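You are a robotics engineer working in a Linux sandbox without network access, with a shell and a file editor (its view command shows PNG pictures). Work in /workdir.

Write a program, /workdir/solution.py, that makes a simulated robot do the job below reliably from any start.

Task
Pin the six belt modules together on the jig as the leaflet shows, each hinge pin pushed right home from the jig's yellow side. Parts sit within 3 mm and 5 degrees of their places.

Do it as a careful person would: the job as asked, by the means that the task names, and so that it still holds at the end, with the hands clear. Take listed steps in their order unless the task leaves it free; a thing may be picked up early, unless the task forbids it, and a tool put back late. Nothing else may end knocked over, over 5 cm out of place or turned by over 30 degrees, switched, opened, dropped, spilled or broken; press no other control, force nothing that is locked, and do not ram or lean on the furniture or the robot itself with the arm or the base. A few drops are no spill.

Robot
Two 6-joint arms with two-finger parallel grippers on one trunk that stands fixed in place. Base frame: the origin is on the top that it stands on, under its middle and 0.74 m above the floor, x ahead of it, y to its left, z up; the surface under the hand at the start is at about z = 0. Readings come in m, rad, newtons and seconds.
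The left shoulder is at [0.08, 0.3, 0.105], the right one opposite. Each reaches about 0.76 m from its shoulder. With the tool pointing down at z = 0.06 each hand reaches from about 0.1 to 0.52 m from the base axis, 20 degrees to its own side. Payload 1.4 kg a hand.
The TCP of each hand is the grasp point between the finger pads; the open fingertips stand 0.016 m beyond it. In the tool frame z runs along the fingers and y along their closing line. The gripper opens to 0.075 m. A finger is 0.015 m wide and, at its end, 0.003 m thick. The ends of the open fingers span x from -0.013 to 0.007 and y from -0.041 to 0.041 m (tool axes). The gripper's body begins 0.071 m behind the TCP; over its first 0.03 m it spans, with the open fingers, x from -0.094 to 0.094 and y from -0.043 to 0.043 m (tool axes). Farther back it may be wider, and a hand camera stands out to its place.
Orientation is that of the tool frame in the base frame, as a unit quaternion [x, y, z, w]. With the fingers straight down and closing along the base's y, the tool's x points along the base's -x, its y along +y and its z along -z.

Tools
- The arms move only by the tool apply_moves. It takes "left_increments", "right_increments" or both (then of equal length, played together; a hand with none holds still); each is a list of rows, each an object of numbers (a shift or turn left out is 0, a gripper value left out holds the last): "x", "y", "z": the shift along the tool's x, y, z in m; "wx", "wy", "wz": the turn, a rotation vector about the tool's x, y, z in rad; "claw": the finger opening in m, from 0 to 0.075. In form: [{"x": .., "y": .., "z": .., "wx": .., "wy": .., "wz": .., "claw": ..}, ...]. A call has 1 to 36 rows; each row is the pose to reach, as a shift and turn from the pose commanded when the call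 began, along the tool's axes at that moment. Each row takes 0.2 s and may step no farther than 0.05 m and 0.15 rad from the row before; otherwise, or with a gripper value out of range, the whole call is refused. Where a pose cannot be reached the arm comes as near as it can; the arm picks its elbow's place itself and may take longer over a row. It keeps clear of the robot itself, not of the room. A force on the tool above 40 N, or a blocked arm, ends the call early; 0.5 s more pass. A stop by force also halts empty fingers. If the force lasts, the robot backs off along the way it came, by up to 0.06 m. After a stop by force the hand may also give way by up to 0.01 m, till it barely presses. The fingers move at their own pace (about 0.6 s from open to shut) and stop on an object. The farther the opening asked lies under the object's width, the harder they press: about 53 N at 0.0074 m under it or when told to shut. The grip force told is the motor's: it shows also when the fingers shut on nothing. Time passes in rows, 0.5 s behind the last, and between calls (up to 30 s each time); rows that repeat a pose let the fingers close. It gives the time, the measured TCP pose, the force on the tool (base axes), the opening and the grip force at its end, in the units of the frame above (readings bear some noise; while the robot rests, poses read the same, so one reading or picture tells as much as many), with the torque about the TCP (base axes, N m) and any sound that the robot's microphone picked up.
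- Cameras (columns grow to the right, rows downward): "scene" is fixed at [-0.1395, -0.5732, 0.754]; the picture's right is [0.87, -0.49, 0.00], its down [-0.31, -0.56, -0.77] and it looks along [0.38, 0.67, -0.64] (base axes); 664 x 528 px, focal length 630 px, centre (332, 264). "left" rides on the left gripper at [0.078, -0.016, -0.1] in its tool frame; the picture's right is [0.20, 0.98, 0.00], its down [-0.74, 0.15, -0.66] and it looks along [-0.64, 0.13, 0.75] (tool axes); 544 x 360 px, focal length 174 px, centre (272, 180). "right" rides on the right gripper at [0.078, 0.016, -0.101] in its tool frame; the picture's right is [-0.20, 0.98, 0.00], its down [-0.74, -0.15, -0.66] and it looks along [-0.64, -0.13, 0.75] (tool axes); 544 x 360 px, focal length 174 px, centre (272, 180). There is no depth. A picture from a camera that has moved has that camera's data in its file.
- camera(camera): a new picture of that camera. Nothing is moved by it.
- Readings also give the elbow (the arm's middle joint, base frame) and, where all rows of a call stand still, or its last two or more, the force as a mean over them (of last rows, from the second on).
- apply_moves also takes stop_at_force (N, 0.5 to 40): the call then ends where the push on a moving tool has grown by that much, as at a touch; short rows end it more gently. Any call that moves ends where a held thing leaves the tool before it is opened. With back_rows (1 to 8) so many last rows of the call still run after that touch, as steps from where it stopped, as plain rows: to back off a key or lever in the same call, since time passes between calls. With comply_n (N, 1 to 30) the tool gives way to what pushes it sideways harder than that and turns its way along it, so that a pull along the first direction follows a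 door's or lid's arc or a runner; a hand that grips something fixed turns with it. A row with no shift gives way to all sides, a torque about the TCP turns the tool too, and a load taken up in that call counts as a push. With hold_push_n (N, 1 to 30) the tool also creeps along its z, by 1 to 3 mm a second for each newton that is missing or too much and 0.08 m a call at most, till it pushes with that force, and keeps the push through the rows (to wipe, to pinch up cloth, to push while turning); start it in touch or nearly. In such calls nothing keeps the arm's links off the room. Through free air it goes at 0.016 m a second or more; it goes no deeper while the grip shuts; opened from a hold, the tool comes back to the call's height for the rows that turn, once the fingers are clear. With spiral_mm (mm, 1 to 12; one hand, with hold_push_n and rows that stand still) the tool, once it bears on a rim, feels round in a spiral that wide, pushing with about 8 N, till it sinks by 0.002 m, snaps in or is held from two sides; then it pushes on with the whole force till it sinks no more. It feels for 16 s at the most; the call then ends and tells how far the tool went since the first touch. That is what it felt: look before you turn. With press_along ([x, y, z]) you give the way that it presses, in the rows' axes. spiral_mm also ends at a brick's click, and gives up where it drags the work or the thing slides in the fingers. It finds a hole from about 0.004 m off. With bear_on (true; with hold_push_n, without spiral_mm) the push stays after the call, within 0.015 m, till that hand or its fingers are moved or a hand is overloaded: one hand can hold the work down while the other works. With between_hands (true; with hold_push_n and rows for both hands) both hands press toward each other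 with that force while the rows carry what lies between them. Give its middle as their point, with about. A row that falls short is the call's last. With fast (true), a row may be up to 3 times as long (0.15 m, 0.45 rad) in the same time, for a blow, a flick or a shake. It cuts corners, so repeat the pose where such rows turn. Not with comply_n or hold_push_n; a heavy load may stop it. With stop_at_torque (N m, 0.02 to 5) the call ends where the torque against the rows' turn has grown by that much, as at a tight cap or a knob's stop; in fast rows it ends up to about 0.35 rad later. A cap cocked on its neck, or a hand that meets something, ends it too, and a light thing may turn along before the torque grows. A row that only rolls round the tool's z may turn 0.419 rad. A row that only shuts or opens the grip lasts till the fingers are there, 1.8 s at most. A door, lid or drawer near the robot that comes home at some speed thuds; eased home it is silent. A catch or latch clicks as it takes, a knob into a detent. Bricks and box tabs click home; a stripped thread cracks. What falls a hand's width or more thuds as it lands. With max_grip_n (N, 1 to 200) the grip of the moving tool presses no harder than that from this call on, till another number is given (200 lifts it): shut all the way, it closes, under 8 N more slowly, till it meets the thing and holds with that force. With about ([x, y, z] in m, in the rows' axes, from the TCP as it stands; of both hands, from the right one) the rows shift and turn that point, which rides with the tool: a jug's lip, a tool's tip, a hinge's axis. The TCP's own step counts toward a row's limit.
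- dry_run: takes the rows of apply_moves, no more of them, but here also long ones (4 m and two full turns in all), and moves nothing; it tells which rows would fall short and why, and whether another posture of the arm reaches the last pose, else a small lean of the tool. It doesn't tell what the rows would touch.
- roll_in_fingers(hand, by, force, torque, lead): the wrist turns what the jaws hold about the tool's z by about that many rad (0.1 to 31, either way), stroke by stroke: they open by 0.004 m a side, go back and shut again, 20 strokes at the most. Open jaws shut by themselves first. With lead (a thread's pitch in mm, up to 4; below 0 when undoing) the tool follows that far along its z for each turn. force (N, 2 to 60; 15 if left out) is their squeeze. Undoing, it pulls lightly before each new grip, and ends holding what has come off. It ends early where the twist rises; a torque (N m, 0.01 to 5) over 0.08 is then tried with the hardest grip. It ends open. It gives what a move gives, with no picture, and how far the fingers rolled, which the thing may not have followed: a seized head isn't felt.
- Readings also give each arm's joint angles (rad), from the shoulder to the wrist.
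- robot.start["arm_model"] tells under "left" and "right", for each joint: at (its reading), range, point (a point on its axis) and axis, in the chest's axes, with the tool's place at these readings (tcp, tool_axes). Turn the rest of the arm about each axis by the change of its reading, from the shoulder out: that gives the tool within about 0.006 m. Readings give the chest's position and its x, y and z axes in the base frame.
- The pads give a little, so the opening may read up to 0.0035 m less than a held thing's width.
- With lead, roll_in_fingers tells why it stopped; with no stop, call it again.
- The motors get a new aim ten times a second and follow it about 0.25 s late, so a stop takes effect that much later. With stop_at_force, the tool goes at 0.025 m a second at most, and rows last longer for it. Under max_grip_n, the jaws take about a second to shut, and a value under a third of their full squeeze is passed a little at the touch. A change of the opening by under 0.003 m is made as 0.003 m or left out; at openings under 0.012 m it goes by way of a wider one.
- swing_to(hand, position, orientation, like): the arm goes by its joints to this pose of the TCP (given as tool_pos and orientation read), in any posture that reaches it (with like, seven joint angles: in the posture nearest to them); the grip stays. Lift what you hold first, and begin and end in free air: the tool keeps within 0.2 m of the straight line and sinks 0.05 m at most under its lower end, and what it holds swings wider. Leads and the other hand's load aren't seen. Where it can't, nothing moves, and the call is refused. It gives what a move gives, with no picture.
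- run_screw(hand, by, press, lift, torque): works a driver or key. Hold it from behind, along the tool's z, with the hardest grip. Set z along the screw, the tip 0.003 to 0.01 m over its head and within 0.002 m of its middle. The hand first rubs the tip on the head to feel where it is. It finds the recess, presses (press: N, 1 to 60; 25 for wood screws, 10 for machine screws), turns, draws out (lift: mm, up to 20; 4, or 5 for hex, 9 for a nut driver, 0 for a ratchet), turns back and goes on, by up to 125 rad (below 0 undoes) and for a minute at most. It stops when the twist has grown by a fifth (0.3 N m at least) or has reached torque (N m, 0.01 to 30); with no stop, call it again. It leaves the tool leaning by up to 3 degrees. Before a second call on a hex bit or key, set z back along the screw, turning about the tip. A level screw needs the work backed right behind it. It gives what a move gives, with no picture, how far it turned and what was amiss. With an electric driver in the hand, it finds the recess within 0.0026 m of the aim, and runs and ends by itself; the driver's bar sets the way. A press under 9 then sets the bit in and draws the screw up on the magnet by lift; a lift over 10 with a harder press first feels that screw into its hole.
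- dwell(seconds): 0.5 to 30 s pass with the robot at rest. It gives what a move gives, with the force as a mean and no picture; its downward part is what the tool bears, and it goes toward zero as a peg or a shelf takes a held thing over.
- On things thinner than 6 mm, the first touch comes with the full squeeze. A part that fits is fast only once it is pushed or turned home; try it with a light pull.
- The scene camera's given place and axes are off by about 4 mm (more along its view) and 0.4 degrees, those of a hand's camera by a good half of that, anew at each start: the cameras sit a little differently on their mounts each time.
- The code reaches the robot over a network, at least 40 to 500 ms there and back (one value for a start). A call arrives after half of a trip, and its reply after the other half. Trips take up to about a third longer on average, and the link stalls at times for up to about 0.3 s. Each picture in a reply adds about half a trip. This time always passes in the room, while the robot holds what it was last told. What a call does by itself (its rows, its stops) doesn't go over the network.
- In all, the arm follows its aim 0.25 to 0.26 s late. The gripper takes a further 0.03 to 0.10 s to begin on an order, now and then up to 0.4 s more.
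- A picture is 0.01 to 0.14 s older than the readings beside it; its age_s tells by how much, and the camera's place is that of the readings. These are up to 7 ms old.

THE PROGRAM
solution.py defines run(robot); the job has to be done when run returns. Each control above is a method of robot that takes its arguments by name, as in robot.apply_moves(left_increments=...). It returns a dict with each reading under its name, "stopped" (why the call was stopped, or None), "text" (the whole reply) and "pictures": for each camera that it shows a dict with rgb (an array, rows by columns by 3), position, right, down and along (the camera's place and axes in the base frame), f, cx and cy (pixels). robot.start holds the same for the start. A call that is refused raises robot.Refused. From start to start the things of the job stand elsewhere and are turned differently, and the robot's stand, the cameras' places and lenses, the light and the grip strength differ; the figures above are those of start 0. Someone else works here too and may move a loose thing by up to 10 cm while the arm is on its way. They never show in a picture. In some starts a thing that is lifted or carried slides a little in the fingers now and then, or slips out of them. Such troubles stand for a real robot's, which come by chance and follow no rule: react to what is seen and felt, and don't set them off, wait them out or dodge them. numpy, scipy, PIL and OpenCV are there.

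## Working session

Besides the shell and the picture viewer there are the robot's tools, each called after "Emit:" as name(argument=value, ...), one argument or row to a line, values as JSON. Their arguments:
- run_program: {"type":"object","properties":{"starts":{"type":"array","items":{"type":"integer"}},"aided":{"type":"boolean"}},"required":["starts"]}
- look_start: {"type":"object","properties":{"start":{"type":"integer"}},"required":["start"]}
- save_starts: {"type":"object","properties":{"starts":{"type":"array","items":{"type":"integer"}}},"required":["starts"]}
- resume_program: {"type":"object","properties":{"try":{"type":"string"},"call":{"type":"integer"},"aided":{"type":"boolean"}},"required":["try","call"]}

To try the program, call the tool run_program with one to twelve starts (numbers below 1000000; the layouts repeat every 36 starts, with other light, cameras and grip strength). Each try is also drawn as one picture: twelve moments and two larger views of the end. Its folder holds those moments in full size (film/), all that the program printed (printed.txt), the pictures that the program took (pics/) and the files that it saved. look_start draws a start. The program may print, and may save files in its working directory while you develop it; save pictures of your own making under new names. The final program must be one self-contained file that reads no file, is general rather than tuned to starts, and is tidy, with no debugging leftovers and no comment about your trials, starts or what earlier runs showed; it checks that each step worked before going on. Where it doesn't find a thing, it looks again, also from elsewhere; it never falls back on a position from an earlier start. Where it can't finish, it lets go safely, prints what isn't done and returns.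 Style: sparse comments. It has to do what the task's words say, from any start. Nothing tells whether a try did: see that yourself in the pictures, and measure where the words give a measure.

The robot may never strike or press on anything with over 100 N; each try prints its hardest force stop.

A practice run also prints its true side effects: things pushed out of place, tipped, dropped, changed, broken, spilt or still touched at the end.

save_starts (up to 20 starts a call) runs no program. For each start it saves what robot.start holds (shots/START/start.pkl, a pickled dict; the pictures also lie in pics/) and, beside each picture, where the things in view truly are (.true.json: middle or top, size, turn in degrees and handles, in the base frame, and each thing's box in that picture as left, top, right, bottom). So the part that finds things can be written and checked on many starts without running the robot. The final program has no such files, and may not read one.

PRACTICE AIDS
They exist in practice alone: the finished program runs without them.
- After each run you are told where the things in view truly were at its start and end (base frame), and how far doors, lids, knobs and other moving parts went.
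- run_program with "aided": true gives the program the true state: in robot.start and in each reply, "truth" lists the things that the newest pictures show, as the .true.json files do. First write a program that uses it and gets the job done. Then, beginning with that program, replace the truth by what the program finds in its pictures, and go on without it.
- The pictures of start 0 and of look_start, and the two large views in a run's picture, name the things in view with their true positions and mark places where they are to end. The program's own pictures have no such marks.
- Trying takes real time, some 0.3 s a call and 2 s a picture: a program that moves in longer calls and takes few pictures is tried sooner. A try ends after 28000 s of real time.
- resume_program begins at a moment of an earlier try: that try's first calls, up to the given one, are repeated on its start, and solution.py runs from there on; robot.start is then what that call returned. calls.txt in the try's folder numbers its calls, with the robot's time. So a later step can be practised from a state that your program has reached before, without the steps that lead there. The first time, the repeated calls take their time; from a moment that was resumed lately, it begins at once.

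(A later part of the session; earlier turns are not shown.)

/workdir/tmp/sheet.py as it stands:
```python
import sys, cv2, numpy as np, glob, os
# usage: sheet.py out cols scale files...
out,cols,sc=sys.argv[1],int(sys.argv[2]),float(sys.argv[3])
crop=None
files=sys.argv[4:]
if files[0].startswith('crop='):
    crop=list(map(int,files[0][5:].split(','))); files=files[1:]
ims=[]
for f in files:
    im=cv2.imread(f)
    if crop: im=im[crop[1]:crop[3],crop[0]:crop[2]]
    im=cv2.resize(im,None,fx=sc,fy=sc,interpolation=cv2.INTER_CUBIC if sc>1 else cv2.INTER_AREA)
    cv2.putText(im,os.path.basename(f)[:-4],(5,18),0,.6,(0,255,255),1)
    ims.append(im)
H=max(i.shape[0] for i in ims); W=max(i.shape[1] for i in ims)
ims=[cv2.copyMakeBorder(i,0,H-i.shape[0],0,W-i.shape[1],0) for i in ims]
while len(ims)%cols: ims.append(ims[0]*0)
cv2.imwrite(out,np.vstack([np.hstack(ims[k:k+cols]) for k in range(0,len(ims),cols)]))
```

View /workdir/tmp/a.png

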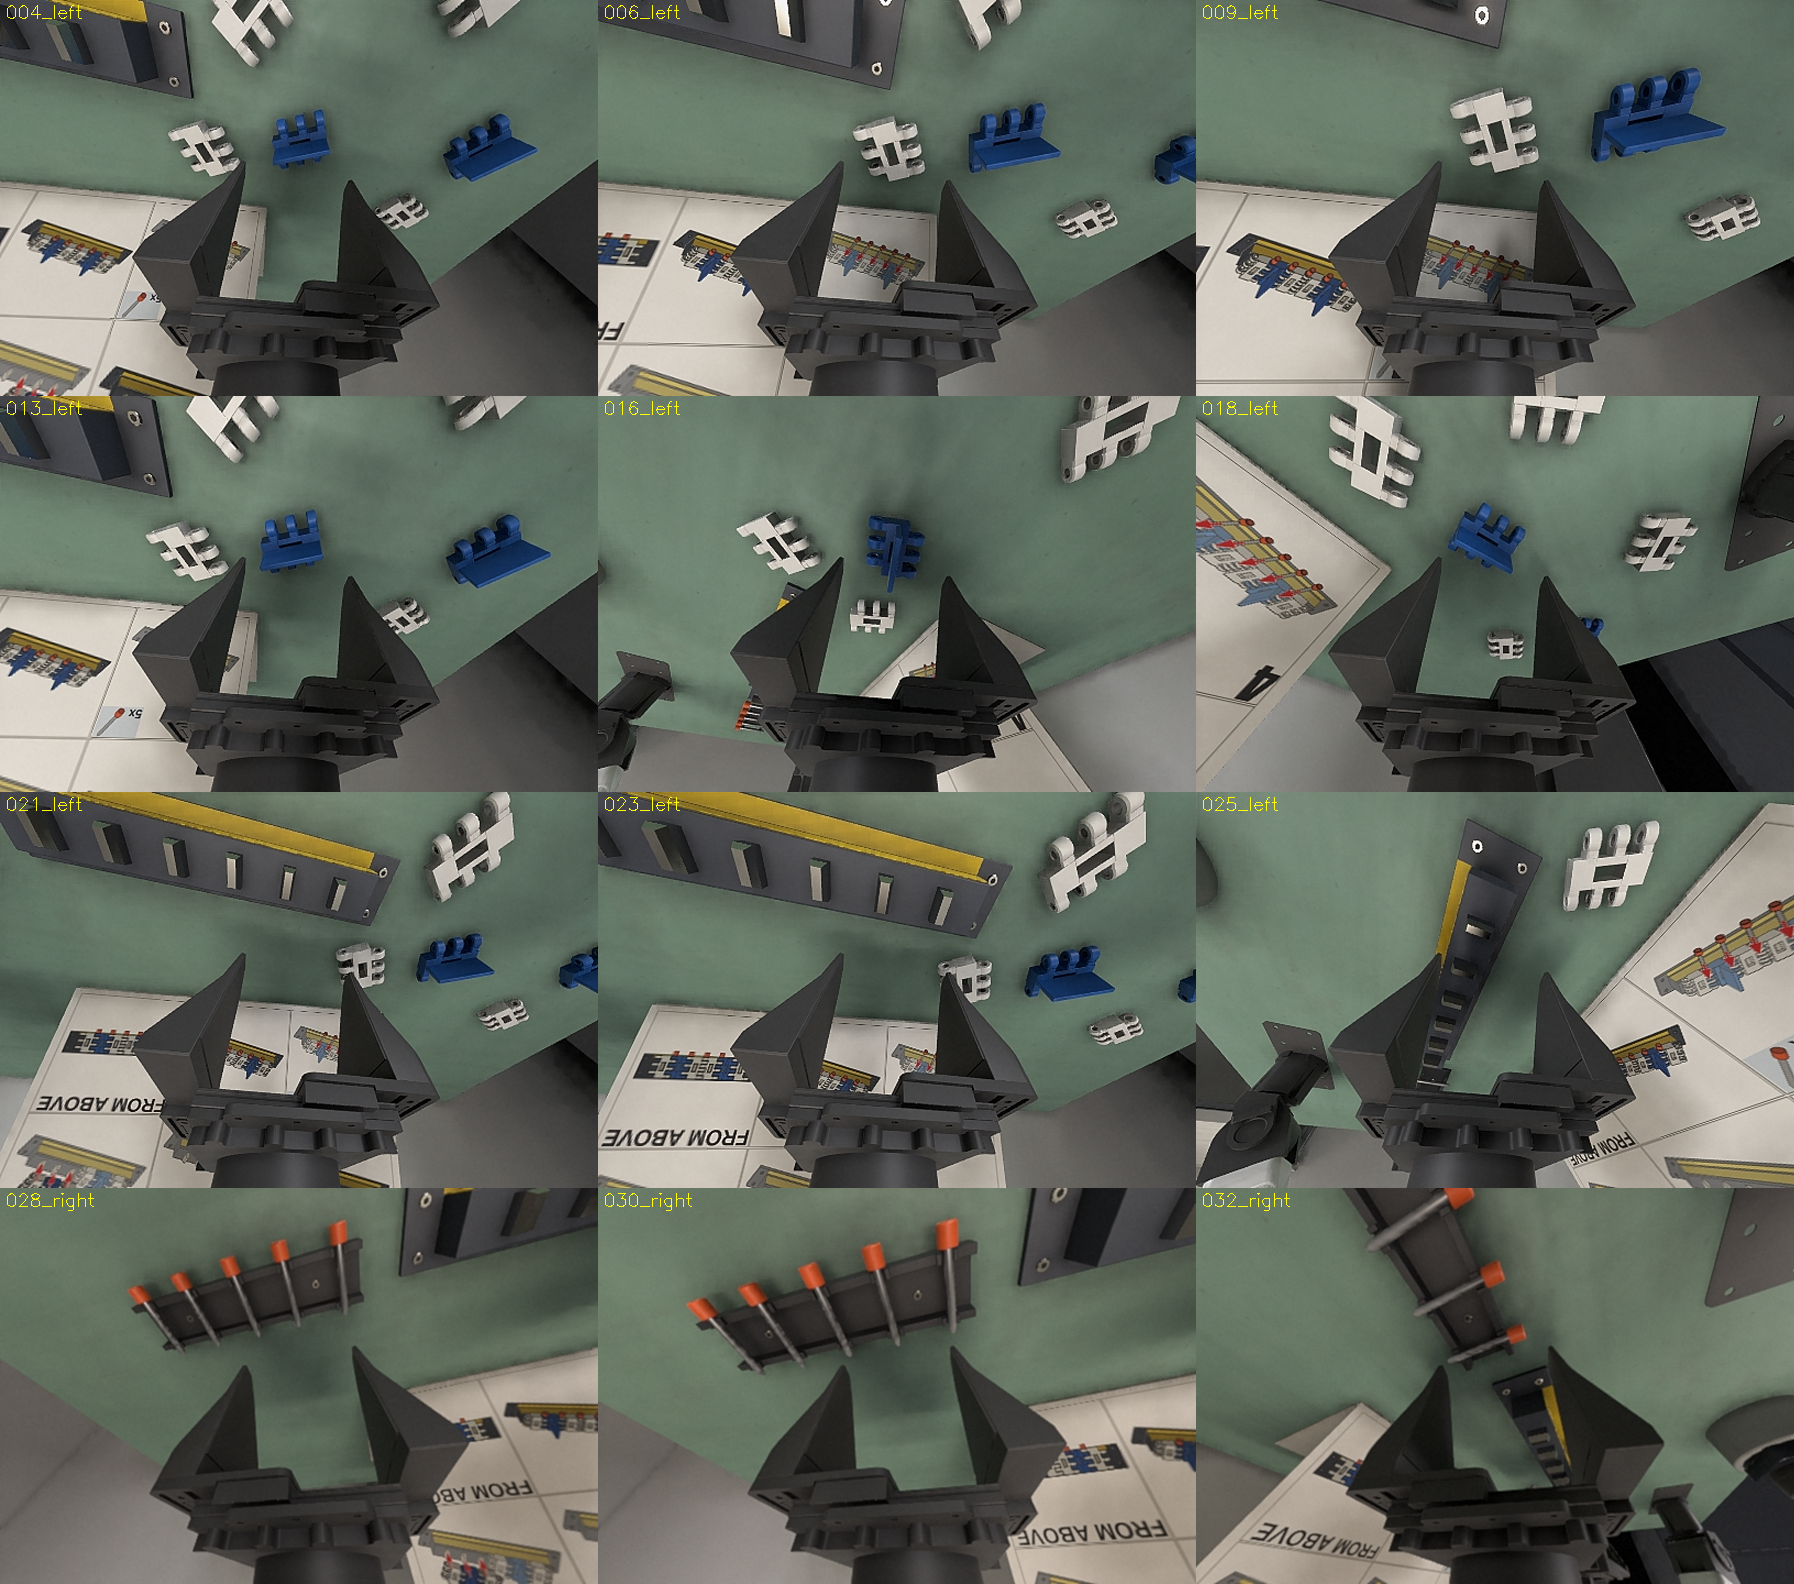

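```bash
cd /workdir; cat > tmp/zoom.py <<'E'
import sys, cv2, numpy as np, os
# zoom.py out cols scale half file:x:y ...
out,cols,sc,h=sys.argv[1],int(sys.argv[2]),float(sys.argv[3]),int(sys.argv[4])
ims=[]
for a in sys.argv[5:]:
    f,x,y=a.split(':'); x=int(x); y=int(y)
    im=cv2.copyMakeBorder(cv2.imread(f),h,h,h,h,0)[y:y+2*h,x:x+2*h]
    g=float(os.environ.get('G',1))
    im=((im/255.)**g*255).astype(np.uint8)
    im=cv2.resize(im,None,fx=sc,fy=sc,interpolation=cv2.INTER_CUBIC)
    cv2.putText(im,os.path.basename(f)[:-4]+f' {x-h},{y-h}',(5,18),0,.6,(0,255,255),1)
    ims.append(im)
while len(ims)%cols: ims.append(ims[0]*0)
cv2.imwrite(out,np.vstack([np.hstack(ims[k:k+cols]) for k in range(0,len(ims),cols)]))
E
P=runs/004_start13/pics; G=0.7 python3 tmp/zoom.py tmp/a.png 3 5 60 $P/009_left.png:275:115 $P/009_left.png:420:105 $P/016_left.png:268:140 $P/018_left.png:268:125 $P/023_left.png:450:55 $P/023_left.png:320:85
```

```text
(no output)
```

View /workdir/tmp/a.png

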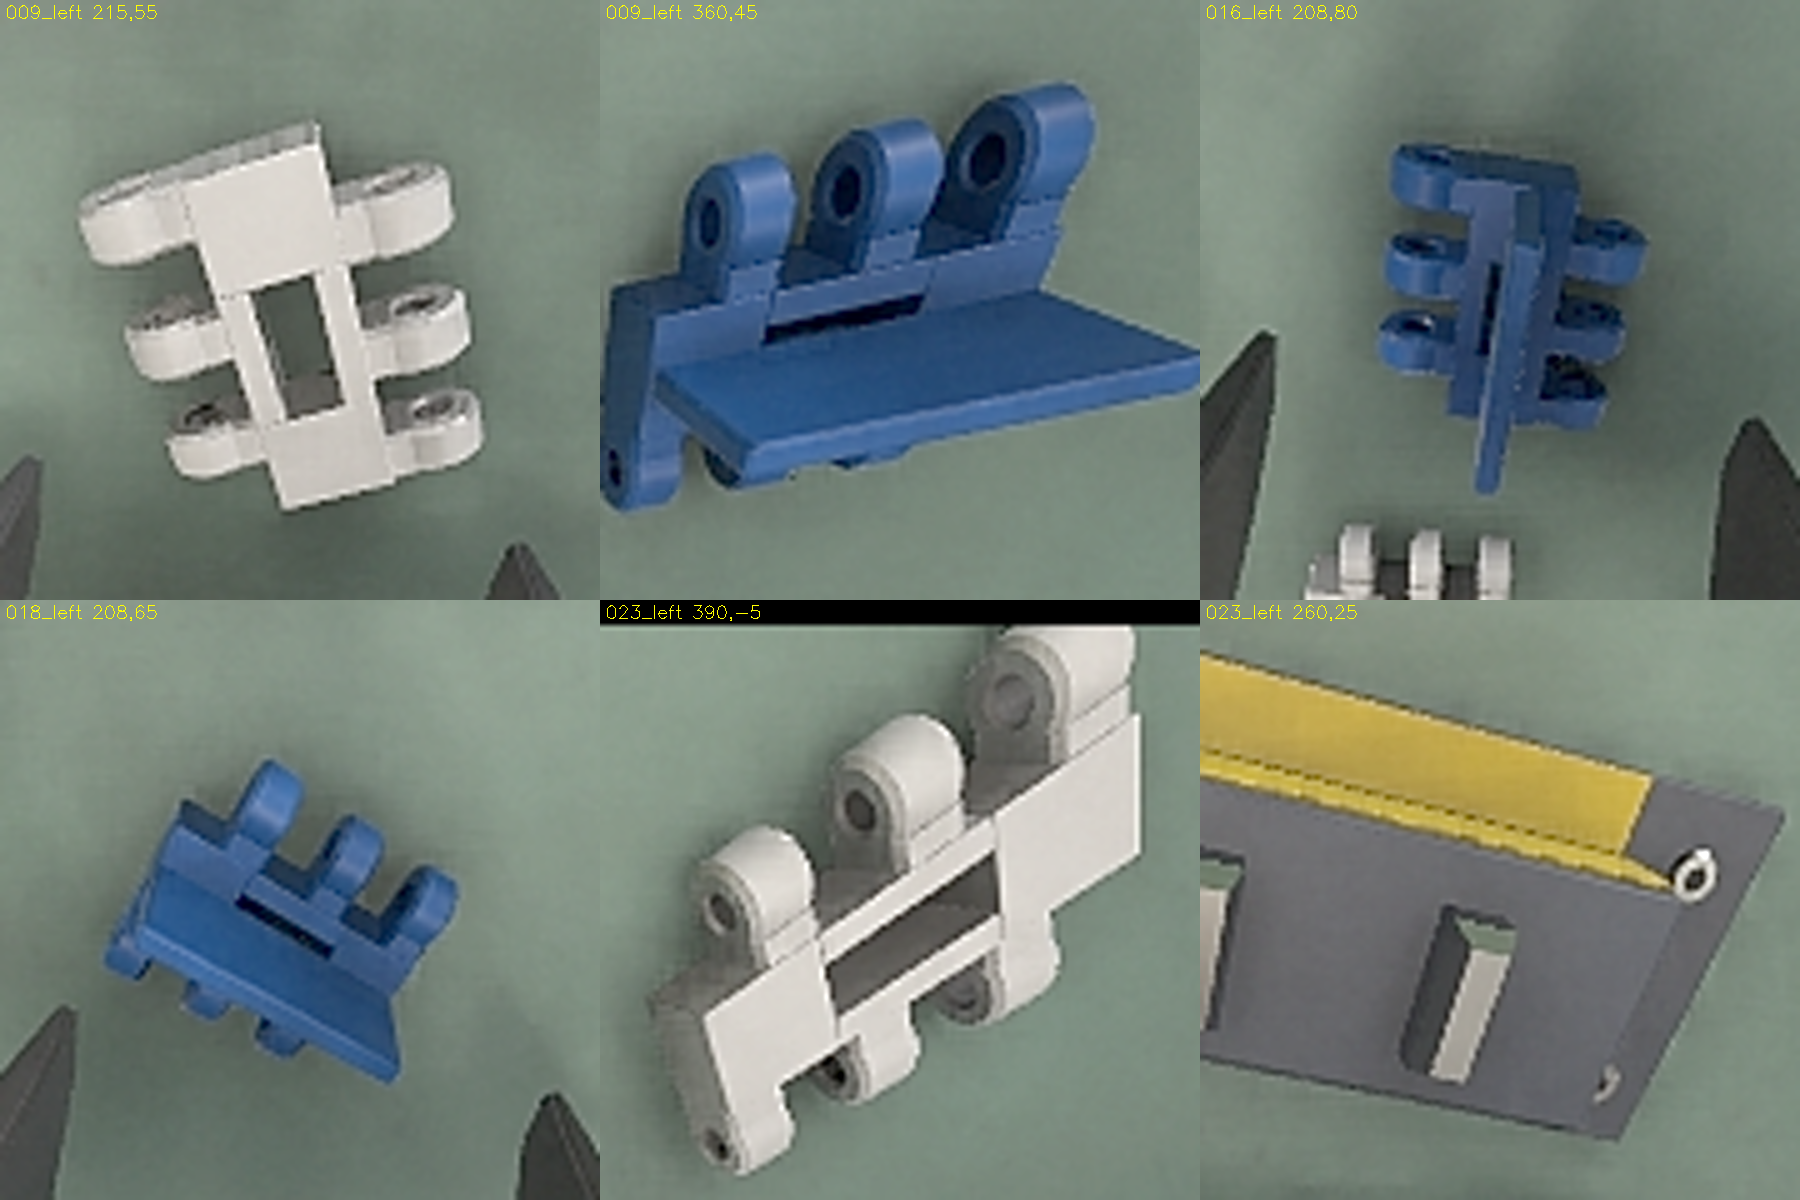

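```bash
cd /workdir; cat > tmp/top.py <<'E'
import pickle, numpy as np, cv2, json, sys
def proj(p,X):
    d=np.asarray(X)-p['position']; z=d@p['along']
    return np.stack([p['cx']+p['f']*(d@p['right'])/z,p['cy']+p['f']*(d@p['down'])/z],-1)
out=[]
for i in map(int,sys.argv[1:]):
    s=pickle.load(open(f'shots/{i}/start.pkl','rb'))
    t=[x for x in json.load(open(f'shots/{i}/pics/000_scene.true.json'))['things'] if x['name']=='hinge pin']
    px,py=t[0]['centre'][:2]
    p=s['pictures']['scene']
    print(i,px,py,s['pictures']['left']['f'],s['pictures']['right']['f'])
    xs=np.arange(px+0.1,px-0.24,-0.0007); ys=np.arange(py+0.42,py-0.2,-0.0007)
    Y,X=np.meshgrid(ys,xs)
    q=proj(p,np.stack([X,Y,0*X+0.003],-1)).astype(np.float32)
    im=cv2.remap(p['rgb'][:,:,::-1],q[...,0],q[...,1],cv2.INTER_CUBIC)
    for y in np.arange(-0.7,0.7,0.05):
        u=int((ys[0]-y)/0.0007); cv2.line(im,(u,0),(u,8),(0,255,255)); cv2.putText(im,f'{y:.2f}',(u-14,20),0,.35,(0,255,255),1)
    for x in np.arange(-0.1,0.7,0.05):
        v=int((xs[0]-x)/0.0007); cv2.line(im,(0,v),(8,v),(0,255,255)); cv2.putText(im,f'{x:.2f}',(10,v+4),0,.35,(0,255,255),1)
    for b in (0.3,-0.3): cv2.circle(im,(int((ys[0]-b)/0.0007),int((xs[0]-0.06)/0.0007)),4,(0,0,255),-1)
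    cv2.putText(im,str(i),(45,50),0,.7,(0,255,255),2)
    out.append(im[:485,:885])
cv2.imwrite('tmp/a.png',np.vstack([np.hstack(out[k:k+2]) for k in range(0,len(out),2)]))
E
python3 tmp/top.py 13 14 11 28 19 0
```

```text
13 0.267 -0.253 173.9 173.9
14 0.167 0.047 173.9 173.9
11 0.167 -0.403 173.9 173.9
28 0.217 -0.403 173.9 173.9
19 0.217 -0.453 173.9 173.9
0 0.217 -0.003 173.9 173.9
```

View /workdir/tmp/a.png

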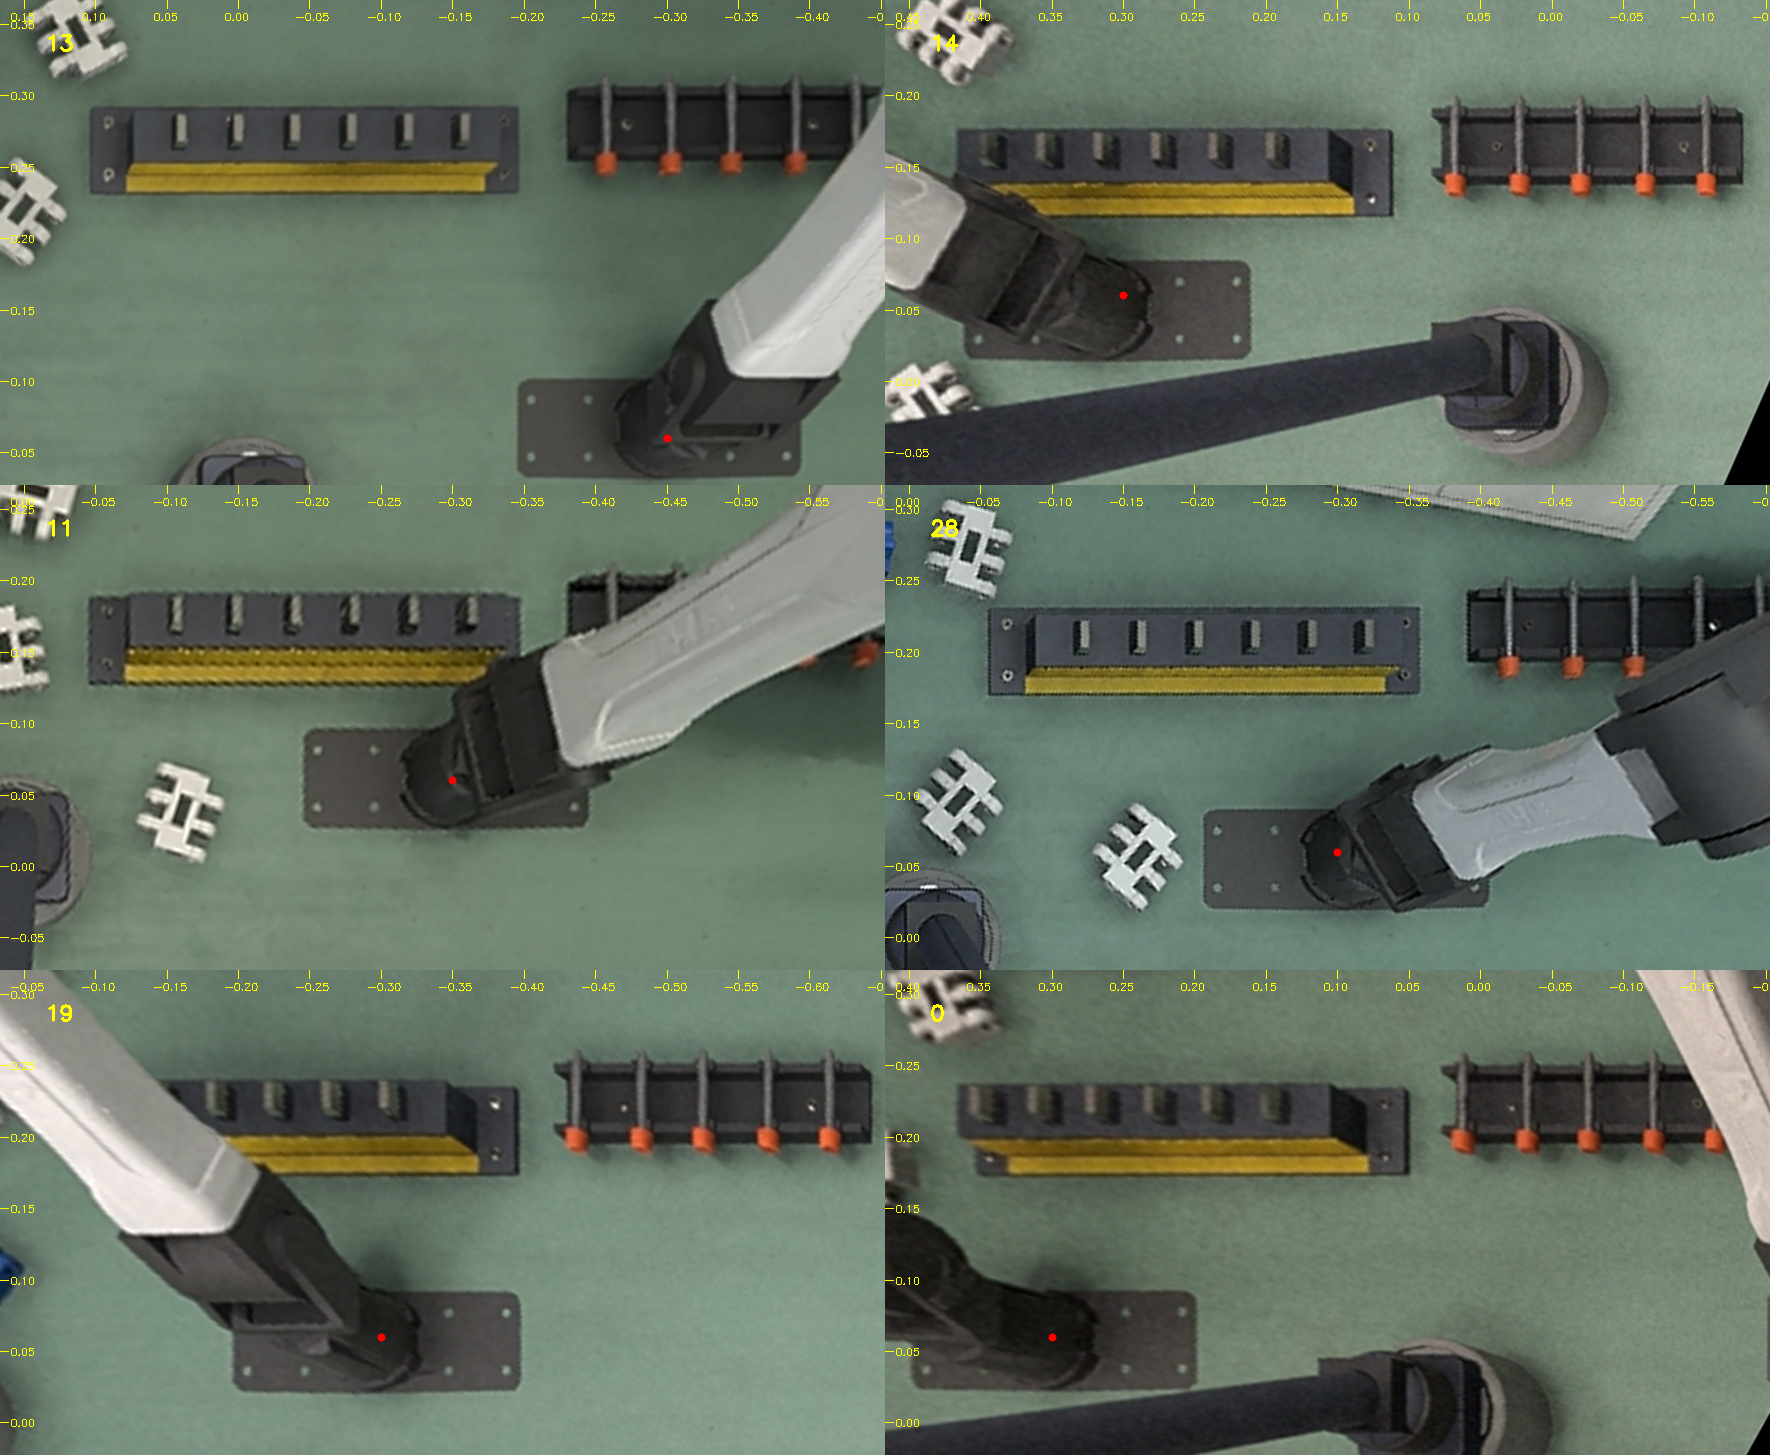

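```bash
cd /workdir; cat > solution.py <<'E'
import numpy as np, time, pickle
from scipy.spatial.transform import Rotation as Rot

DOWN = np.diag([-1., 1., -1.])
def Rz(a): return Rot.from_rotvec([0,0,a]).as_matrix()
def Ry(a): return Rot.from_rotvec([0,a,0]).as_matrix()
def Rx(a): return Rot.from_rotvec([a,0,0]).as_matrix()

def run(robot):
    log=[('start',robot.start)]
    def rec(tag,r):
        r=dict(r); r.pop('truth',None)
        log.append((tag,r)); return r
    def swing(h,p,R,tag,cam=True):
        try:
            r=rec(('swing',h,p,R),robot.swing_to(hand=h,position=list(map(float,p)),orientation=list(map(float,Rot.from_matrix(R).as_quat()))))
        except robot.Refused as e:
            print('refused',tag,e); return
        if cam: rec(('cam',h,tag),robot.camera(camera=h))
        return r
    def step(h,cam=False,**k):
        r=rec(('step',h,k),robot.apply_moves(**{h+'_increments':[k]}))
        if cam: rec(('cam',h,'step'),robot.camera(camera=h))
        return r
    t0=time.time()
    swing('left',[0.30,0.2,0.12],DOWN,'a',False)
    swing('left',[0.255,0.0,0.08],Rz(-np.pi/2)@DOWN,'jig')
    step('left',x=0); step('left',x=0)
    for ax in 'xyz':
        for s,n in ((1,6),(-1,12),(1,6)):
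            for i in range(n): step('left',cam=(i%3==2),**{ax:0.0015*s})
    for ax in ('wx','wy','wz'):
        for s,n in ((1,4),(-1,8),(1,4)):
            for i in range(n): step('left',cam=(i%4==3),**{ax:0.012*s})
    print(time.time()-t0)
    for w in (0.06,0.054,0.04,0.025,0.012,0.0,0.075):
        step('left',True,claw=w)
    for p,R in (([0.255,-0.06,0.07],Rz(-np.pi/2)@DOWN),([0.255,0.05,0.06],Rz(-np.pi/2)@DOWN),([0.2,0.0,0.06],DOWN),([0.17,0.0,0.045],DOWN),([0.24,0.03,0.07],Ry(-0.5)@DOWN),([0.26,0.03,0.07],Ry(0.5)@DOWN),([0.255,0.0,0.08],Rx(-0.5)@Rz(-np.pi/2)@DOWN)):
        swing('left',p,R,'view')
    swing('left',[0.30,0.25,0.13],DOWN,'a',False)
    for p,R in (([0.3,-0.3,0.1],DOWN),([0.255,-0.1,0.08],Rz(np.pi/2)@DOWN),([0.255,-0.15,0.06],Rz(np.pi/2)@DOWN),([0.2,-0.1,0.06],DOWN),([0.17,-0.12,0.045],DOWN),([0.24,-0.12,0.07],Ry(-0.5)@DOWN),([0.26,-0.12,0.07],Ry(0.5)@DOWN),([0.3,-0.22,0.06],DOWN),([0.25,-0.3,0.055],Ry(0.5)@DOWN),([0.33,-0.3,0.055],Ry(-0.6)@DOWN),([0.27,-0.4,0.06],Rx(-0.6)@Rz(-np.pi/2)@DOWN)):
        swing('right',p,R,'view')
    for w in (0.054,0.025,0.012,0.0,0.075):
        step('right',True,claw=w)
    print(time.time()-t0)
    pickle.dump(log,open('log.pkl','wb'))
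E
```

```text
(no output)
```

Emit:
run_program(
  starts=[13,7],
  aided=true,
)

```text
start 13: the program ran to its end; ended at 214 s after 221 calls; force stops 0; side effects: none; picture: runs/005_start13/film.png
truly, at the start (base frame, m): belt module middle [0.21, 0.149, 0.008], turned 53.0 degrees; flight module middle [0.304, 0.207, 0.022], turned 25.0 degrees; belt module middle [0.333, 0.11, 0.008], turned 117.0 degrees; belt module middle [0.164, 0.304, 0.008], turned 149.0 degrees; flight module middle [0.273, 0.398, 0.022], turned 51.0 degrees; belt module middle [0.376, 0.368, 0.008], turned -30.0 degrees; hinge pin middle [0.267, -0.253, 0.021], turned -90.0 degrees; hinge pin middle [0.267, -0.298, 0.021], turned -90.0 degrees; hinge pin middle [0.267, -0.339, 0.021], turned -90.0 degrees; hinge pin middle [0.267, -0.384, 0.021], turned -90.0 degrees; hinge pin middle [0.267, -0.425, 0.021], turned -90.0 degrees; leaflet middle [0.518, -0.022, 0.133], turned -86.0 degrees
truly, at the end (base frame, m): belt module middle [0.21, 0.149, 0.008], turned 53.0 degrees; flight module middle [0.304, 0.207, 0.022], turned 25.0 degrees; belt module middle [0.333, 0.11, 0.008], turned 117.0 degrees; flight module middle [0.273, 0.398, 0.022], turned 51.0 degrees; belt module middle [0.376, 0.368, 0.008], turned -30.0 degrees; hinge pin middle [0.267, -0.253, 0.021], turned -90.0 degrees; hinge pin middle [0.267, -0.298, 0.021], turned -90.0 degrees; hinge pin middle [0.269, -0.339, 0.021], turned -90.0 degrees; hinge pin middle [0.267, -0.384, 0.021], turned -90.0 degrees; hinge pin middle [0.267, -0.425, 0.021], turned -90.0 degrees; leaflet middle [0.518, -0.022, 0.133], turned -86.0 degrees
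116.41590118408203
refused view it found no way there; nothing moved
170.2304184436798

start 7: the program ran to its end; ended at 177 s after 221 calls; force stops 0; side effects: none; picture: runs/005_start7/film.png
truly, at the start (base frame, m): belt module middle [0.101, 0.101, 0.008], turned 50.0 degrees; flight module middle [0.466, 0.219, 0.022], turned 2.0 degrees; belt module middle [0.331, 0.172, 0.008], turned -23.0 degrees; belt module middle [0.186, 0.183, 0.008], turned 84.0 degrees; flight module middle [0.194, 0.434, 0.022], turned -99.0 degrees; belt module middle [0.303, 0.326, 0.008], turned 125.0 degrees; hinge pin middle [0.267, -0.253, 0.021], turned -90.0 degrees; hinge pin middle [0.267, -0.298, 0.021], turned -90.0 degrees; hinge pin middle [0.267, -0.339, 0.021], turned -90.0 degrees; hinge pin middle [0.267, -0.384, 0.021], turned -90.0 degrees; hinge pin middle [0.267, -0.425, 0.021], turned -90.0 degrees; leaflet middle [0.489, -0.102, 0.133], turned -94.0 degrees
truly, at the end (base frame, m): belt module middle [0.101, 0.101, 0.008], turned 50.0 degrees; flight module middle [0.466, 0.219, 0.022], turned 2.0 degrees; belt module middle [0.331, 0.172, 0.008], turned -23.0 degrees; belt module middle [0.186, 0.183, 0.008], turned 84.0 degrees; flight module middle [0.194, 0.434, 0.022], turned -99.0 degrees; belt module middle [0.303, 0.326, 0.008], turned 125.0 degrees; hinge pin middle [0.267, -0.253, 0.021], turned -90.0 degrees; hinge pin middle [0.267, -0.298, 0.021], turned -90.0 degrees; hinge pin middle [0.173, -0.366, 0.005], turned 38.0 degrees; hinge pin middle [0.267, -0.384, 0.021], turned -90.0 degrees; hinge pin middle [0.267, -0.425, 0.021], turned -90.0 degrees; leaflet middle [0.501, -0.109, 0.133], turned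 -91.0 degrees
103.1185851097107
refused view it found no way there; nothing moved
149.17506170272827
```

```bash
cd /workdir; cat > tmp/an1.py <<'E'
import pickle, numpy as np, sys
from scipy.spatial.transform import Rotation as Rot
np.set_printoptions(precision=1,suppress=True,linewidth=200)
log=pickle.load(open(sys.argv[1],'rb'))
M=log[0][1]['arm_model']
def fk(h,q):
    m=M[h]; R=np.eye(3); t=np.zeros(3)
    for j in range(7):
        if j==2: continue
        a=np.array(m['axis'][j]); a=a/np.linalg.norm(a); p=np.array(m['point'][j])
        Rj=Rot.from_rotvec(a*(q[j]-m['at'][j])).as_matrix()
        t=t+R@(p-Rj@p); R=R@Rj
    return R@m['tcp']+t+[0,0,0.105], R@np.array(m['tool_axes']).T
n=0
for tag,r in log[1:]:
    if tag[0]=='cam': continue
    h=tag[1]
    p=np.array(r[h+'_tool_pos']); R=Rot.from_quat(r[h+'_orientation']).as_matrix()
    if tag[0]=='swing': pc,Rc=np.array(tag[2]),tag[3]; p0,R0=pc,Rc
    else:
        k=tag[2]; pc=pc+Rc@[k.get(a,0) for a in 'xyz']; Rc=Rc@Rot.from_rotvec([k.get('w'+a,0) for a in 'xyz']).as_matrix()
    pf,Rf=fk(h,r[h+'_joint angles'])
    n+=1
    if n<78 and n%2==0 or (n>=78 and n<125 and n%4==0) or n<5 or tag[0]=='swing':
      print(tag[0],h[0],'cmd',R0.T@(pc-p0)*1e3,Rot.from_matrix(R0.T@Rc).as_rotvec()*1e3,'got',R0.T@(p-p0)*1e3,Rot.from_matrix(R0.T@R).as_rotvec()*1e3,'fk',(pf-p)*1e3,'F',np.array(r[h+'_wrist_force']),r['clock'])
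E
python3 tmp/an1.py runs/005_start13/log.pkl
```

```text
swing l cmd [0. 0. 0.] [0. 0. 0.] got [-0.4 -0.1  0.1] [2. 0. 2.] fk [-0.  -0.1 -0.1] F [ 4.3 -0.8  2.6] 1.2
swing l cmd [0. 0. 0.] [0. 0. 0.] got [-1.3 -0.  -1.2] [-8.5 -8.5 -2.8] fk [-0.1 -0.1  0.4] F [ 2.  -3.2  1.7] 2.7
step l cmd [0. 0. 0.] [0. 0. 0.] got [-0.9 -0.6 -1. ] [-4.2 -7.1 -2.8] fk [ 0.1 -0.1  0. ] F [-0.5  1.2  0.5] 4.4
step l cmd [0. 0. 0.] [0. 0. 0.] got [-0.9 -0.6 -1. ] [-4.2 -7.1 -2.8] fk [ 0.1 -0.1  0. ] F [-0.7  1.  -0.8] 5.4
step l cmd [3. 0. 0.] [0. 0. 0.] got [ 2.  -1.1  1.3] [-0.   2.8 -2.8] fk [ 0.  -0.3  0.3] F [ 0.9 -1.2  0.8] 7.6
step l cmd [6. 0. 0.] [0. 0. 0.] got [ 5.9 -1.1  2. ] [-0.   5.7 -2.8] fk [-0.1 -0.   0.1] F [ 1.1 -2.9 -0.1] 10.3
step l cmd [9. 0. 0.] [0. 0. 0.] got [ 8.9 -0.7  1.6] [-0.   5.7 -2.8] fk [ 0.4 -0.1 -0.4] F [ 3.3 -5.6  0.9] 12.5
step l cmd [6. 0. 0.] [0. 0. 0.] got [ 6.5 -0.2 -0.5] [-2.8 -0.  -1.4] fk [ 0.2  0.2 -0.3] F [-1.4  1.1 -0.8] 15.2
step l cmd [3. 0. 0.] [0. 0. 0.] got [ 4.4  0.2 -0.4] [-4.2 -4.2  0. ] fk [ 0.3  0.  -0.1] F [-0.6  2.6 -0.4] 18.0
step l cmd [0. 0. 0.] [0. 0. 0.] got [ 1.2  1.1 -0.2] [-2.8 -5.7  0. ] fk [-0.1  0.1 -0.1] F [-0.6  1.7 -1.1] 20.1
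step l cmd [-3. -0.  0.] [0. 0. 0.] got [-1.7  1.8  0.1] [-4.2 -7.1 -1.4] fk [-0.1  0.1  0.4] F [-1.9  2.8  0.9] 22.9
step l cmd [-6. -0.  0.] [0. 0. 0.] got [-5.4  1.7 -0.5] [-5.7 -5.7  0. ] fk [-0.2  0.1  0.1] F [-0.8  1.7 -0.6] 25.6
step l cmd [-9. -0.  0.] [0. 0. 0.] got [-8.3  2.1 -0.4] [-5.7 -5.7  0. ] fk [0.1 0.3 0. ] F [-1.1  2.4 -1.2] 27.7
step l cmd [-6. -0.  0.] [0. 0. 0.] got [-6.2  1.3  1.2] [-0.   2.8  0. ] fk [-0.3  0.2 -0.3] F [ 1.3 -1.9  0.3] 30.4
step l cmd [-3. -0.  0.] [0. 0. 0.] got [-3.2 -0.2  2.1] [ 1.4  4.2 -2.8] fk [0.4 0.1 0.6] F [ 1.6 -5.5  1.8] 33.2
step l cmd [-0. -0.  0.] [0. 0. 0.] got [-1.1 -0.6  1. ] [ 2.8  5.7 -1.4] fk [ 0.   0.3 -0.5] F [ 2.5 -5.6  1. ] 35.4
step l cmd [-0.  3.  0.] [0. 0. 0.] got [0.7 1.5 1.6] [ 2.8  5.7 -2.8] fk [ 0.3 -0.2  0.3] F [-0.8 -0.4  0.5] 38.1
step l cmd [-0.  6.  0.] [0. 0. 0.] got [ 0.1  4.8 -0.1] [-1.4 -1.4 -1.4] fk [ 0.1 -0.1  0.1] F [-4.1  6.4 -1. ] 40.8
step l cmd [-0.  9.  0.] [0. 0. 0.] got [-0.9  7.7 -0.9] [-2.8 -5.7 -2.8] fk [-0.  -0.   0.1] F [-1.7  2.8 -0.6] 43.0
step l cmd [-0.  6.  0.] [0. 0. 0.] got [-1.3  5.7  0.2] [-4.2 -1.4  0. ] fk [0.3 0.2 0.7] F [ 1.5 -2.9  1.7] 45.7
step l cmd [-0.  3.  0.] [0. 0. 0.] got [0.6 4.  0.9] [-0.   2.8  0. ] fk [0.3 0.5 0.1] F [ 5.2 -5.   1.1] 48.4
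step l cmd [-0. -0.  0.] [0. 0. 0.] got [0.1 0.3 1.3] [1.4 4.2 0. ] fk [0.3 0.3 0.1] F [ 1.3 -2.4  1.3] 50.6
step l cmd [-0. -3.  0.] [0. 0. 0.] got [ 0.3 -2.   1.4] [1.4 4.2 0. ] fk [ 0.3  0.2 -0.2] F [ 0.7 -2.3  0.6] 53.3
step l cmd [-0. -6.  0.] [0. 0. 0.] got [ 0.6 -5.3  1.4] [1.4 4.2 0. ] fk [ 0.6 -0.4  0.3] F [ 2.6 -1.7  0.7] 56.0
step l cmd [-0. -9.  0.] [0. 0. 0.] got [ 1.  -8.3  1.3] [ 1.4  4.2 -2.8] fk [ 0.1 -0.2  0.1] F [ 1.2 -2.3  0.4] 58.2
step l cmd [-0. -6.  0.] [0. 0. 0.] got [ 1.3 -7.1  1.6] [ 1.4  4.2 -1.4] fk [-0.1  0.1  0.1] F [-1.4  3.7 -1.7] 60.9
step l cmd [-0. -3.  0.] [0. 0. 0.] got [ 0.7 -4.6  0.2] [ 0.   0.  -2.8] fk [-0.   0.   0.2] F [-1.3  1.2 -0.4] 63.6
step l cmd [-0. -0.  0.] [0. 0. 0.] got [ 1.2 -1.2 -0.4] [-1.4 -1.4 -2.8] fk [ 0.2  0.2 -0.2] F [-3.5  4.9 -1.6] 65.8
step l cmd [-0. -0.  3.] [0. 0. 0.] got [ 0.7 -1.1  0.6] [-4.2 -4.2 -2.8] fk [-0.3 -0.1 -0.5] F [ 0.6 -0.2  0.7] 68.5
step l cmd [-0. -0.  6.] [0. 0. 0.] got [-0.6 -0.8  3.1] [-2.8 -5.7 -1.4] fk [ 0.2 -0.1  0.2] F [-0.7 -0.6  1. ] 71.2
step l cmd [-0. -0.  9.] [0. 0. 0.] got [-0.4 -1.5  6.8] [-2.8 -2.8  0. ] fk [ 0.1  0.2 -0.2] F [-2.1  4.9 -0.7] 73.4
step l cmd [-0. -0.  6.] [0. 0. 0.] got [-0.7 -0.5  5.1] [-2.8 -2.8 -2.8] fk [-0.2  0.1  0.3] F [-1.3  1.7 -1.7] 76.1
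step l cmd [-0. -0.  3.] [0. 0. 0.] got [-0.5 -0.   2.8] [-2.8 -2.8 -2.8] fk [ 0.2 -0.1  0.5] F [-1.8  2.7 -1.4] 78.9
step l cmd [-0. -0.  0.] [0. 0. 0.] got [-0.3 -0.9  1.3] [-2.8 -0.  -2.8] fk [-0.   0.1  0.6] F [-2.6  3.4 -1.9] 81.0
step l cmd [-0. -0. -3.] [0. 0. 0.] got [ 0.3  0.1 -2.1] [-2.8 -0.  -2.8] fk [-0.2 -0.3  0.3] F [-1.7  3.1 -1. ] 83.7
step l cmd [-0. -0. -6.] [0. 0. 0.] got [ 0.  -0.6 -4.9] [-2.8 -0.  -2.8] fk [0.2 0.5 0.1] F [-1.1  0.8 -1.1] 86.5
step l cmd [-0. -0. -9.] [0. 0. 0.] got [ 0.4 -0.4 -7.4] [ 0.   0.  -2.8] fk [ 0.2 -0.2 -0.2] F [ 0.6  0.4 -0.9] 88.6
step l cmd [-0. -0. -6.] [0. 0. 0.] got [-0.5 -0.2 -6.9] [-1.4 -1.4 -2.8] fk [-0.3 -0.3  0.2] F [ 1.1 -0.6  0.3] 91.3
step l cmd [-0. -0. -3.] [0. 0. 0.] got [ 0.5 -0.6 -3.7] [-0.   2.8 -2.8] fk [0.  0.2 0.1] F [-0.2 -1.4  0.4] 94.1
step l cmd [-0. -0.  0.] [0. 0. 0.] got [ 0.2 -0.7 -1.7] [-2.8 -0.  -2.8] fk [-0.2 -0.4  0.2] F [ 0.9 -1.7  1.4] 96.2
step l cmd [-0. -0.  0.] [48.  0.  0.] got [-1.3 -0.7 -0.4] [42.4 -2.8 -2.8] fk [-0.2 -0.1 -0.1] F [ 0.3 -0.3  1.4] 101.1
step l cmd [-0. -0.  0.] [-0.  0.  0.] got [-0.7  0.7  1.6] [8.5 2.8 1.4] fk [0.1 0.1 0.2] F [ 2.1 -1.5  0.4] 106.0
step l cmd [-0. -0.  0.] [-48.   0.   0.] got [1.4 1.4 1.1] [-41.    1.4   2.8] fk [-0.1 -0.1 -0.1] F [ 0.8 -0.9  0. ] 110.9
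step l cmd [-0. -0.  0.] [0. 0. 0.] got [-1.3  0.2 -0.2] [-7.1 -1.4  0. ] fk [-0.1  0.4 -0.3] F [-1.6  1.8 -0.4] 115.8
step l cmd [-0. -0.  0.] [ 0. 48.  0.] got [ 0.6 -0.8 -0.9] [ 4.2 43.8 -2.8] fk [ 0.1 -0.1 -0.2] F [-3.3  6.1 -2.1] 120.8
step l cmd [-0. -0.  0.] [ 0. -0.  0.] got [ 0.  -0.2  1.5] [ 2.8  5.7 -2.8] fk [-0.6  0.3 -0. ] F [ 1.2 -2.2  0.3] 125.6
step l cmd [-0. -0.  0.] [  0. -48.  -0.] got [-0.7 -1.5  1. ] [  2.8 -42.4   2.8] fk [ 0.3 -0.  -0.1] F [ 0.7 -1.4  1.7] 130.6
step l cmd [-0. -0.  0.] [0. 0. 0.] got [-0.   0.6 -1.1] [ 0.  -8.5  2.8] fk [ 0.   0.1 -0.2] F [ 0.6 -1.5  0.2] 135.6
step l cmd [-0. -0.  0.] [ 0.  0. 48.] got [-0.2  0.5 -1. ] [ 0.  -5.7 39.6] fk [-0.6 -0.3  0.1] F [ 1.4 -0.5  0.3] 140.5
step l cmd [-0. -0.  0.] [ 0.  0. -0.] got [ 0.8  0.1 -0.9] [ 1.4 -4.2  2.8] fk [ 0.4  0.1 -0.1] F [-1.9  3.4  0.3] 145.6
step l cmd [-0. -0.  0.] [  0.   0. -48.] got [-0.2 -1.1 -0.3] [  1.4  -4.2 -42.4] fk [0.3 0.1 0. ] F [-0.6  0.1 -0.5] 150.5
step l cmd [-0. -0.  0.] [ 0.  0. -0.] got [-0.7 -0.3 -0.3] [ 1.4 -4.2 -5.7] fk [0.4 0.2 0. ] F [0.2 0.  0.5] 155.4
swing l cmd [0. 0. 0.] [0. 0. 0.] got [-0.3  0.2 -0.8] [ 0.  -8.5  1.4] fk [0.1 0.3 0.2] F [-2.   6.1 -2. ] 170.0
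swing l cmd [0. 0. 0.] [0. 0. 0.] got [-0.6 -0.   1.3] [ 4.2  4.2 -2.8] fk [ 0.4 -0.1  0.4] F [ 1.3 -4.   0.7] 172.1
swing l cmd [0. 0. 0.] [0. 0. 0.] got [-1.   1.6  0.9] [-4.  4. -4.] fk [-0.5 -0.2  0.1] F [ 1.7 -2.4  0.4] 174.3
swing l cmd [0. 0. 0.] [0. 0. 0.] got [-0.5 -0.1  0.9] [-4.  6.  2.] fk [0.  0.2 0.2] F [ 3.7 -5.5  0. ] 176.0
swing l cmd [0. 0. 0.] [0. 0. 0.] got [-0.2 -0.7  0.7] [-3.4  0.8 -5.3] fk [-0.3 -0.2  0.2] F [ 0.8 -2.3  1.8] 177.8
swing l cmd [0. 0. 0.] [0. 0. 0.] got [ 1.  -1.8  0. ] [-1.   5.6 -4.1] fk [ 0.2 -0.1  0.4] F [ 0.  -1.1  0.1] 180.5
swing l cmd [0. 0. 0.] [0. 0. 0.] got [0.3 0.1 1.3] [-2.  6.  6.] fk [-0.  -0.1 -0. ] F [-4.   0.  -2.1] 182.6
swing r cmd [0. 0. 0.] [0. 0. 0.] got [-1.   1.7  0.9] [-2.  6.  2.] fk [ 0.1  0.1 -0.2] F [3.3 0.4 0.8] 184.1
swing r cmd [0. 0. 0.] [0. 0. 0.] got [ 0.8  0.3 -0.3] [-1.4 -4.2  2.8] fk [-0.3  0.1  0. ] F [-2.2 -2.9 -0.3] 186.3
swing r cmd [0. 0. 0.] [0. 0. 0.] got [-1.7 -0.4 -0.1] [-2.8  0.  -0. ] fk [-0.3 -0.2 -0.4] F [3.1 3.4 1. ] 188.1
swing r cmd [0. 0. 0.] [0. 0. 0.] got [0.2 0.4 0.6] [ 4.  2. -4.] fk [ 0.5 -0.  -0.2] F [ 1.  -0.7  0.1] 190.3
swing r cmd [0. 0. 0.] [0. 0. 0.] got [-0.6  0.6  0.1] [-2.  2.  0.] fk [0.  0.2 0.2] F [3.  2.  1.7] 192.1
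swing r cmd [0. 0. 0.] [0. 0. 0.] got [-0.7  0.6  0.2] [0.5 7.1 1.9] fk [0.3 0.1 0.3] F [1.  3.5 1.9] 193.9
swing r cmd [0. 0. 0.] [0. 0. 0.] got [ 0.9 -0.9 -0.3] [ 0.5 -2.8 -1.9] fk [ 0.1  0.2 -0.3] F [-5.6 -1.3 -1.3] 196.0
swing r cmd [0. 0. 0.] [0. 0. 0.] got [-1.4  1.4  0.7] [-4. -2.  6.] fk [-0.4 -0.1 -0.5] F [3.2 1.6 1.1] 197.9
swing r cmd [0. 0. 0.] [0. 0. 0.] got [ 0.6  0.3 -0. ] [ 3.9 -2.8  1. ] fk [ 0.2  0.  -0.2] F [-3.1  0.  -0.2] 199.7
swing r cmd [0. 0. 0.] [0. 0. 0.] got [ 2.8  0.  -0.8] [ 6.8 17.9  8.4] fk [-0.3 -0.3 -0.5] F [3.7 0.1 1.4] 201.9
swing r cmd [0. 0. 0.] [0. 0. 0.] got [ 1.4 -0.6  0.4] [-1.7  5.7 -5.4] fk [-0.1  0.1  0. ] F [-1.9 -0.1 -1.5] 204.0
```

```bash
cd /workdir; ls runs/005_start13/pics/*.png | tail -32 | tr '\n' ' '; python3 tmp/sheet.py tmp/a.png 3 1.1 $(ls runs/005_start13/pics/*.png | tail -29 | sed -n '2p;7p;8p;10p;11p;13p;15p;18p;19p;22p;23p;28p')
```

```text
runs/005_start13/pics/175_left.png runs/005_start13/pics/181_left.png runs/005_start13/pics/186_left.png runs/005_start13/pics/188_left.png runs/005_start13/pics/191_left.png runs/005_start13/pics/193_left.png runs/005_start13/pics/195_left.png runs/005_start13/pics/197_left.png runs/005_start13/pics/199_left.png runs/005_start13/pics/202_left.png runs/005_start13/pics/204_left.png runs/005_start13/pics/206_left.png runs/005_start13/pics/208_left.png runs/005_start13/pics/210_left.png runs/005_start13/pics/213_left.png runs/005_start13/pics/216_left.png runs/005_start13/pics/219_right.png runs/005_start13/pics/221_right.png runs/005_start13/pics/224_right.png runs/005_start13/pics/226_right.png runs/005_start13/pics/228_right.png runs/005_start13/pics/230_right.png runs/005_start13/pics/232_right.png runs/005_start13/pics/234_right.png runs/005_start13/pics/237_right.png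 runs/005_start13/pics/239_right.png runs/005_start13/pics/241_right.png runs/005_start13/pics/243_right.png runs/005_start13/pics/245_right.png runs/005_start13/pics/248_right.png runs/005_start13/pics/250_right.png runs/005_start13/pics/252_right.png 
```

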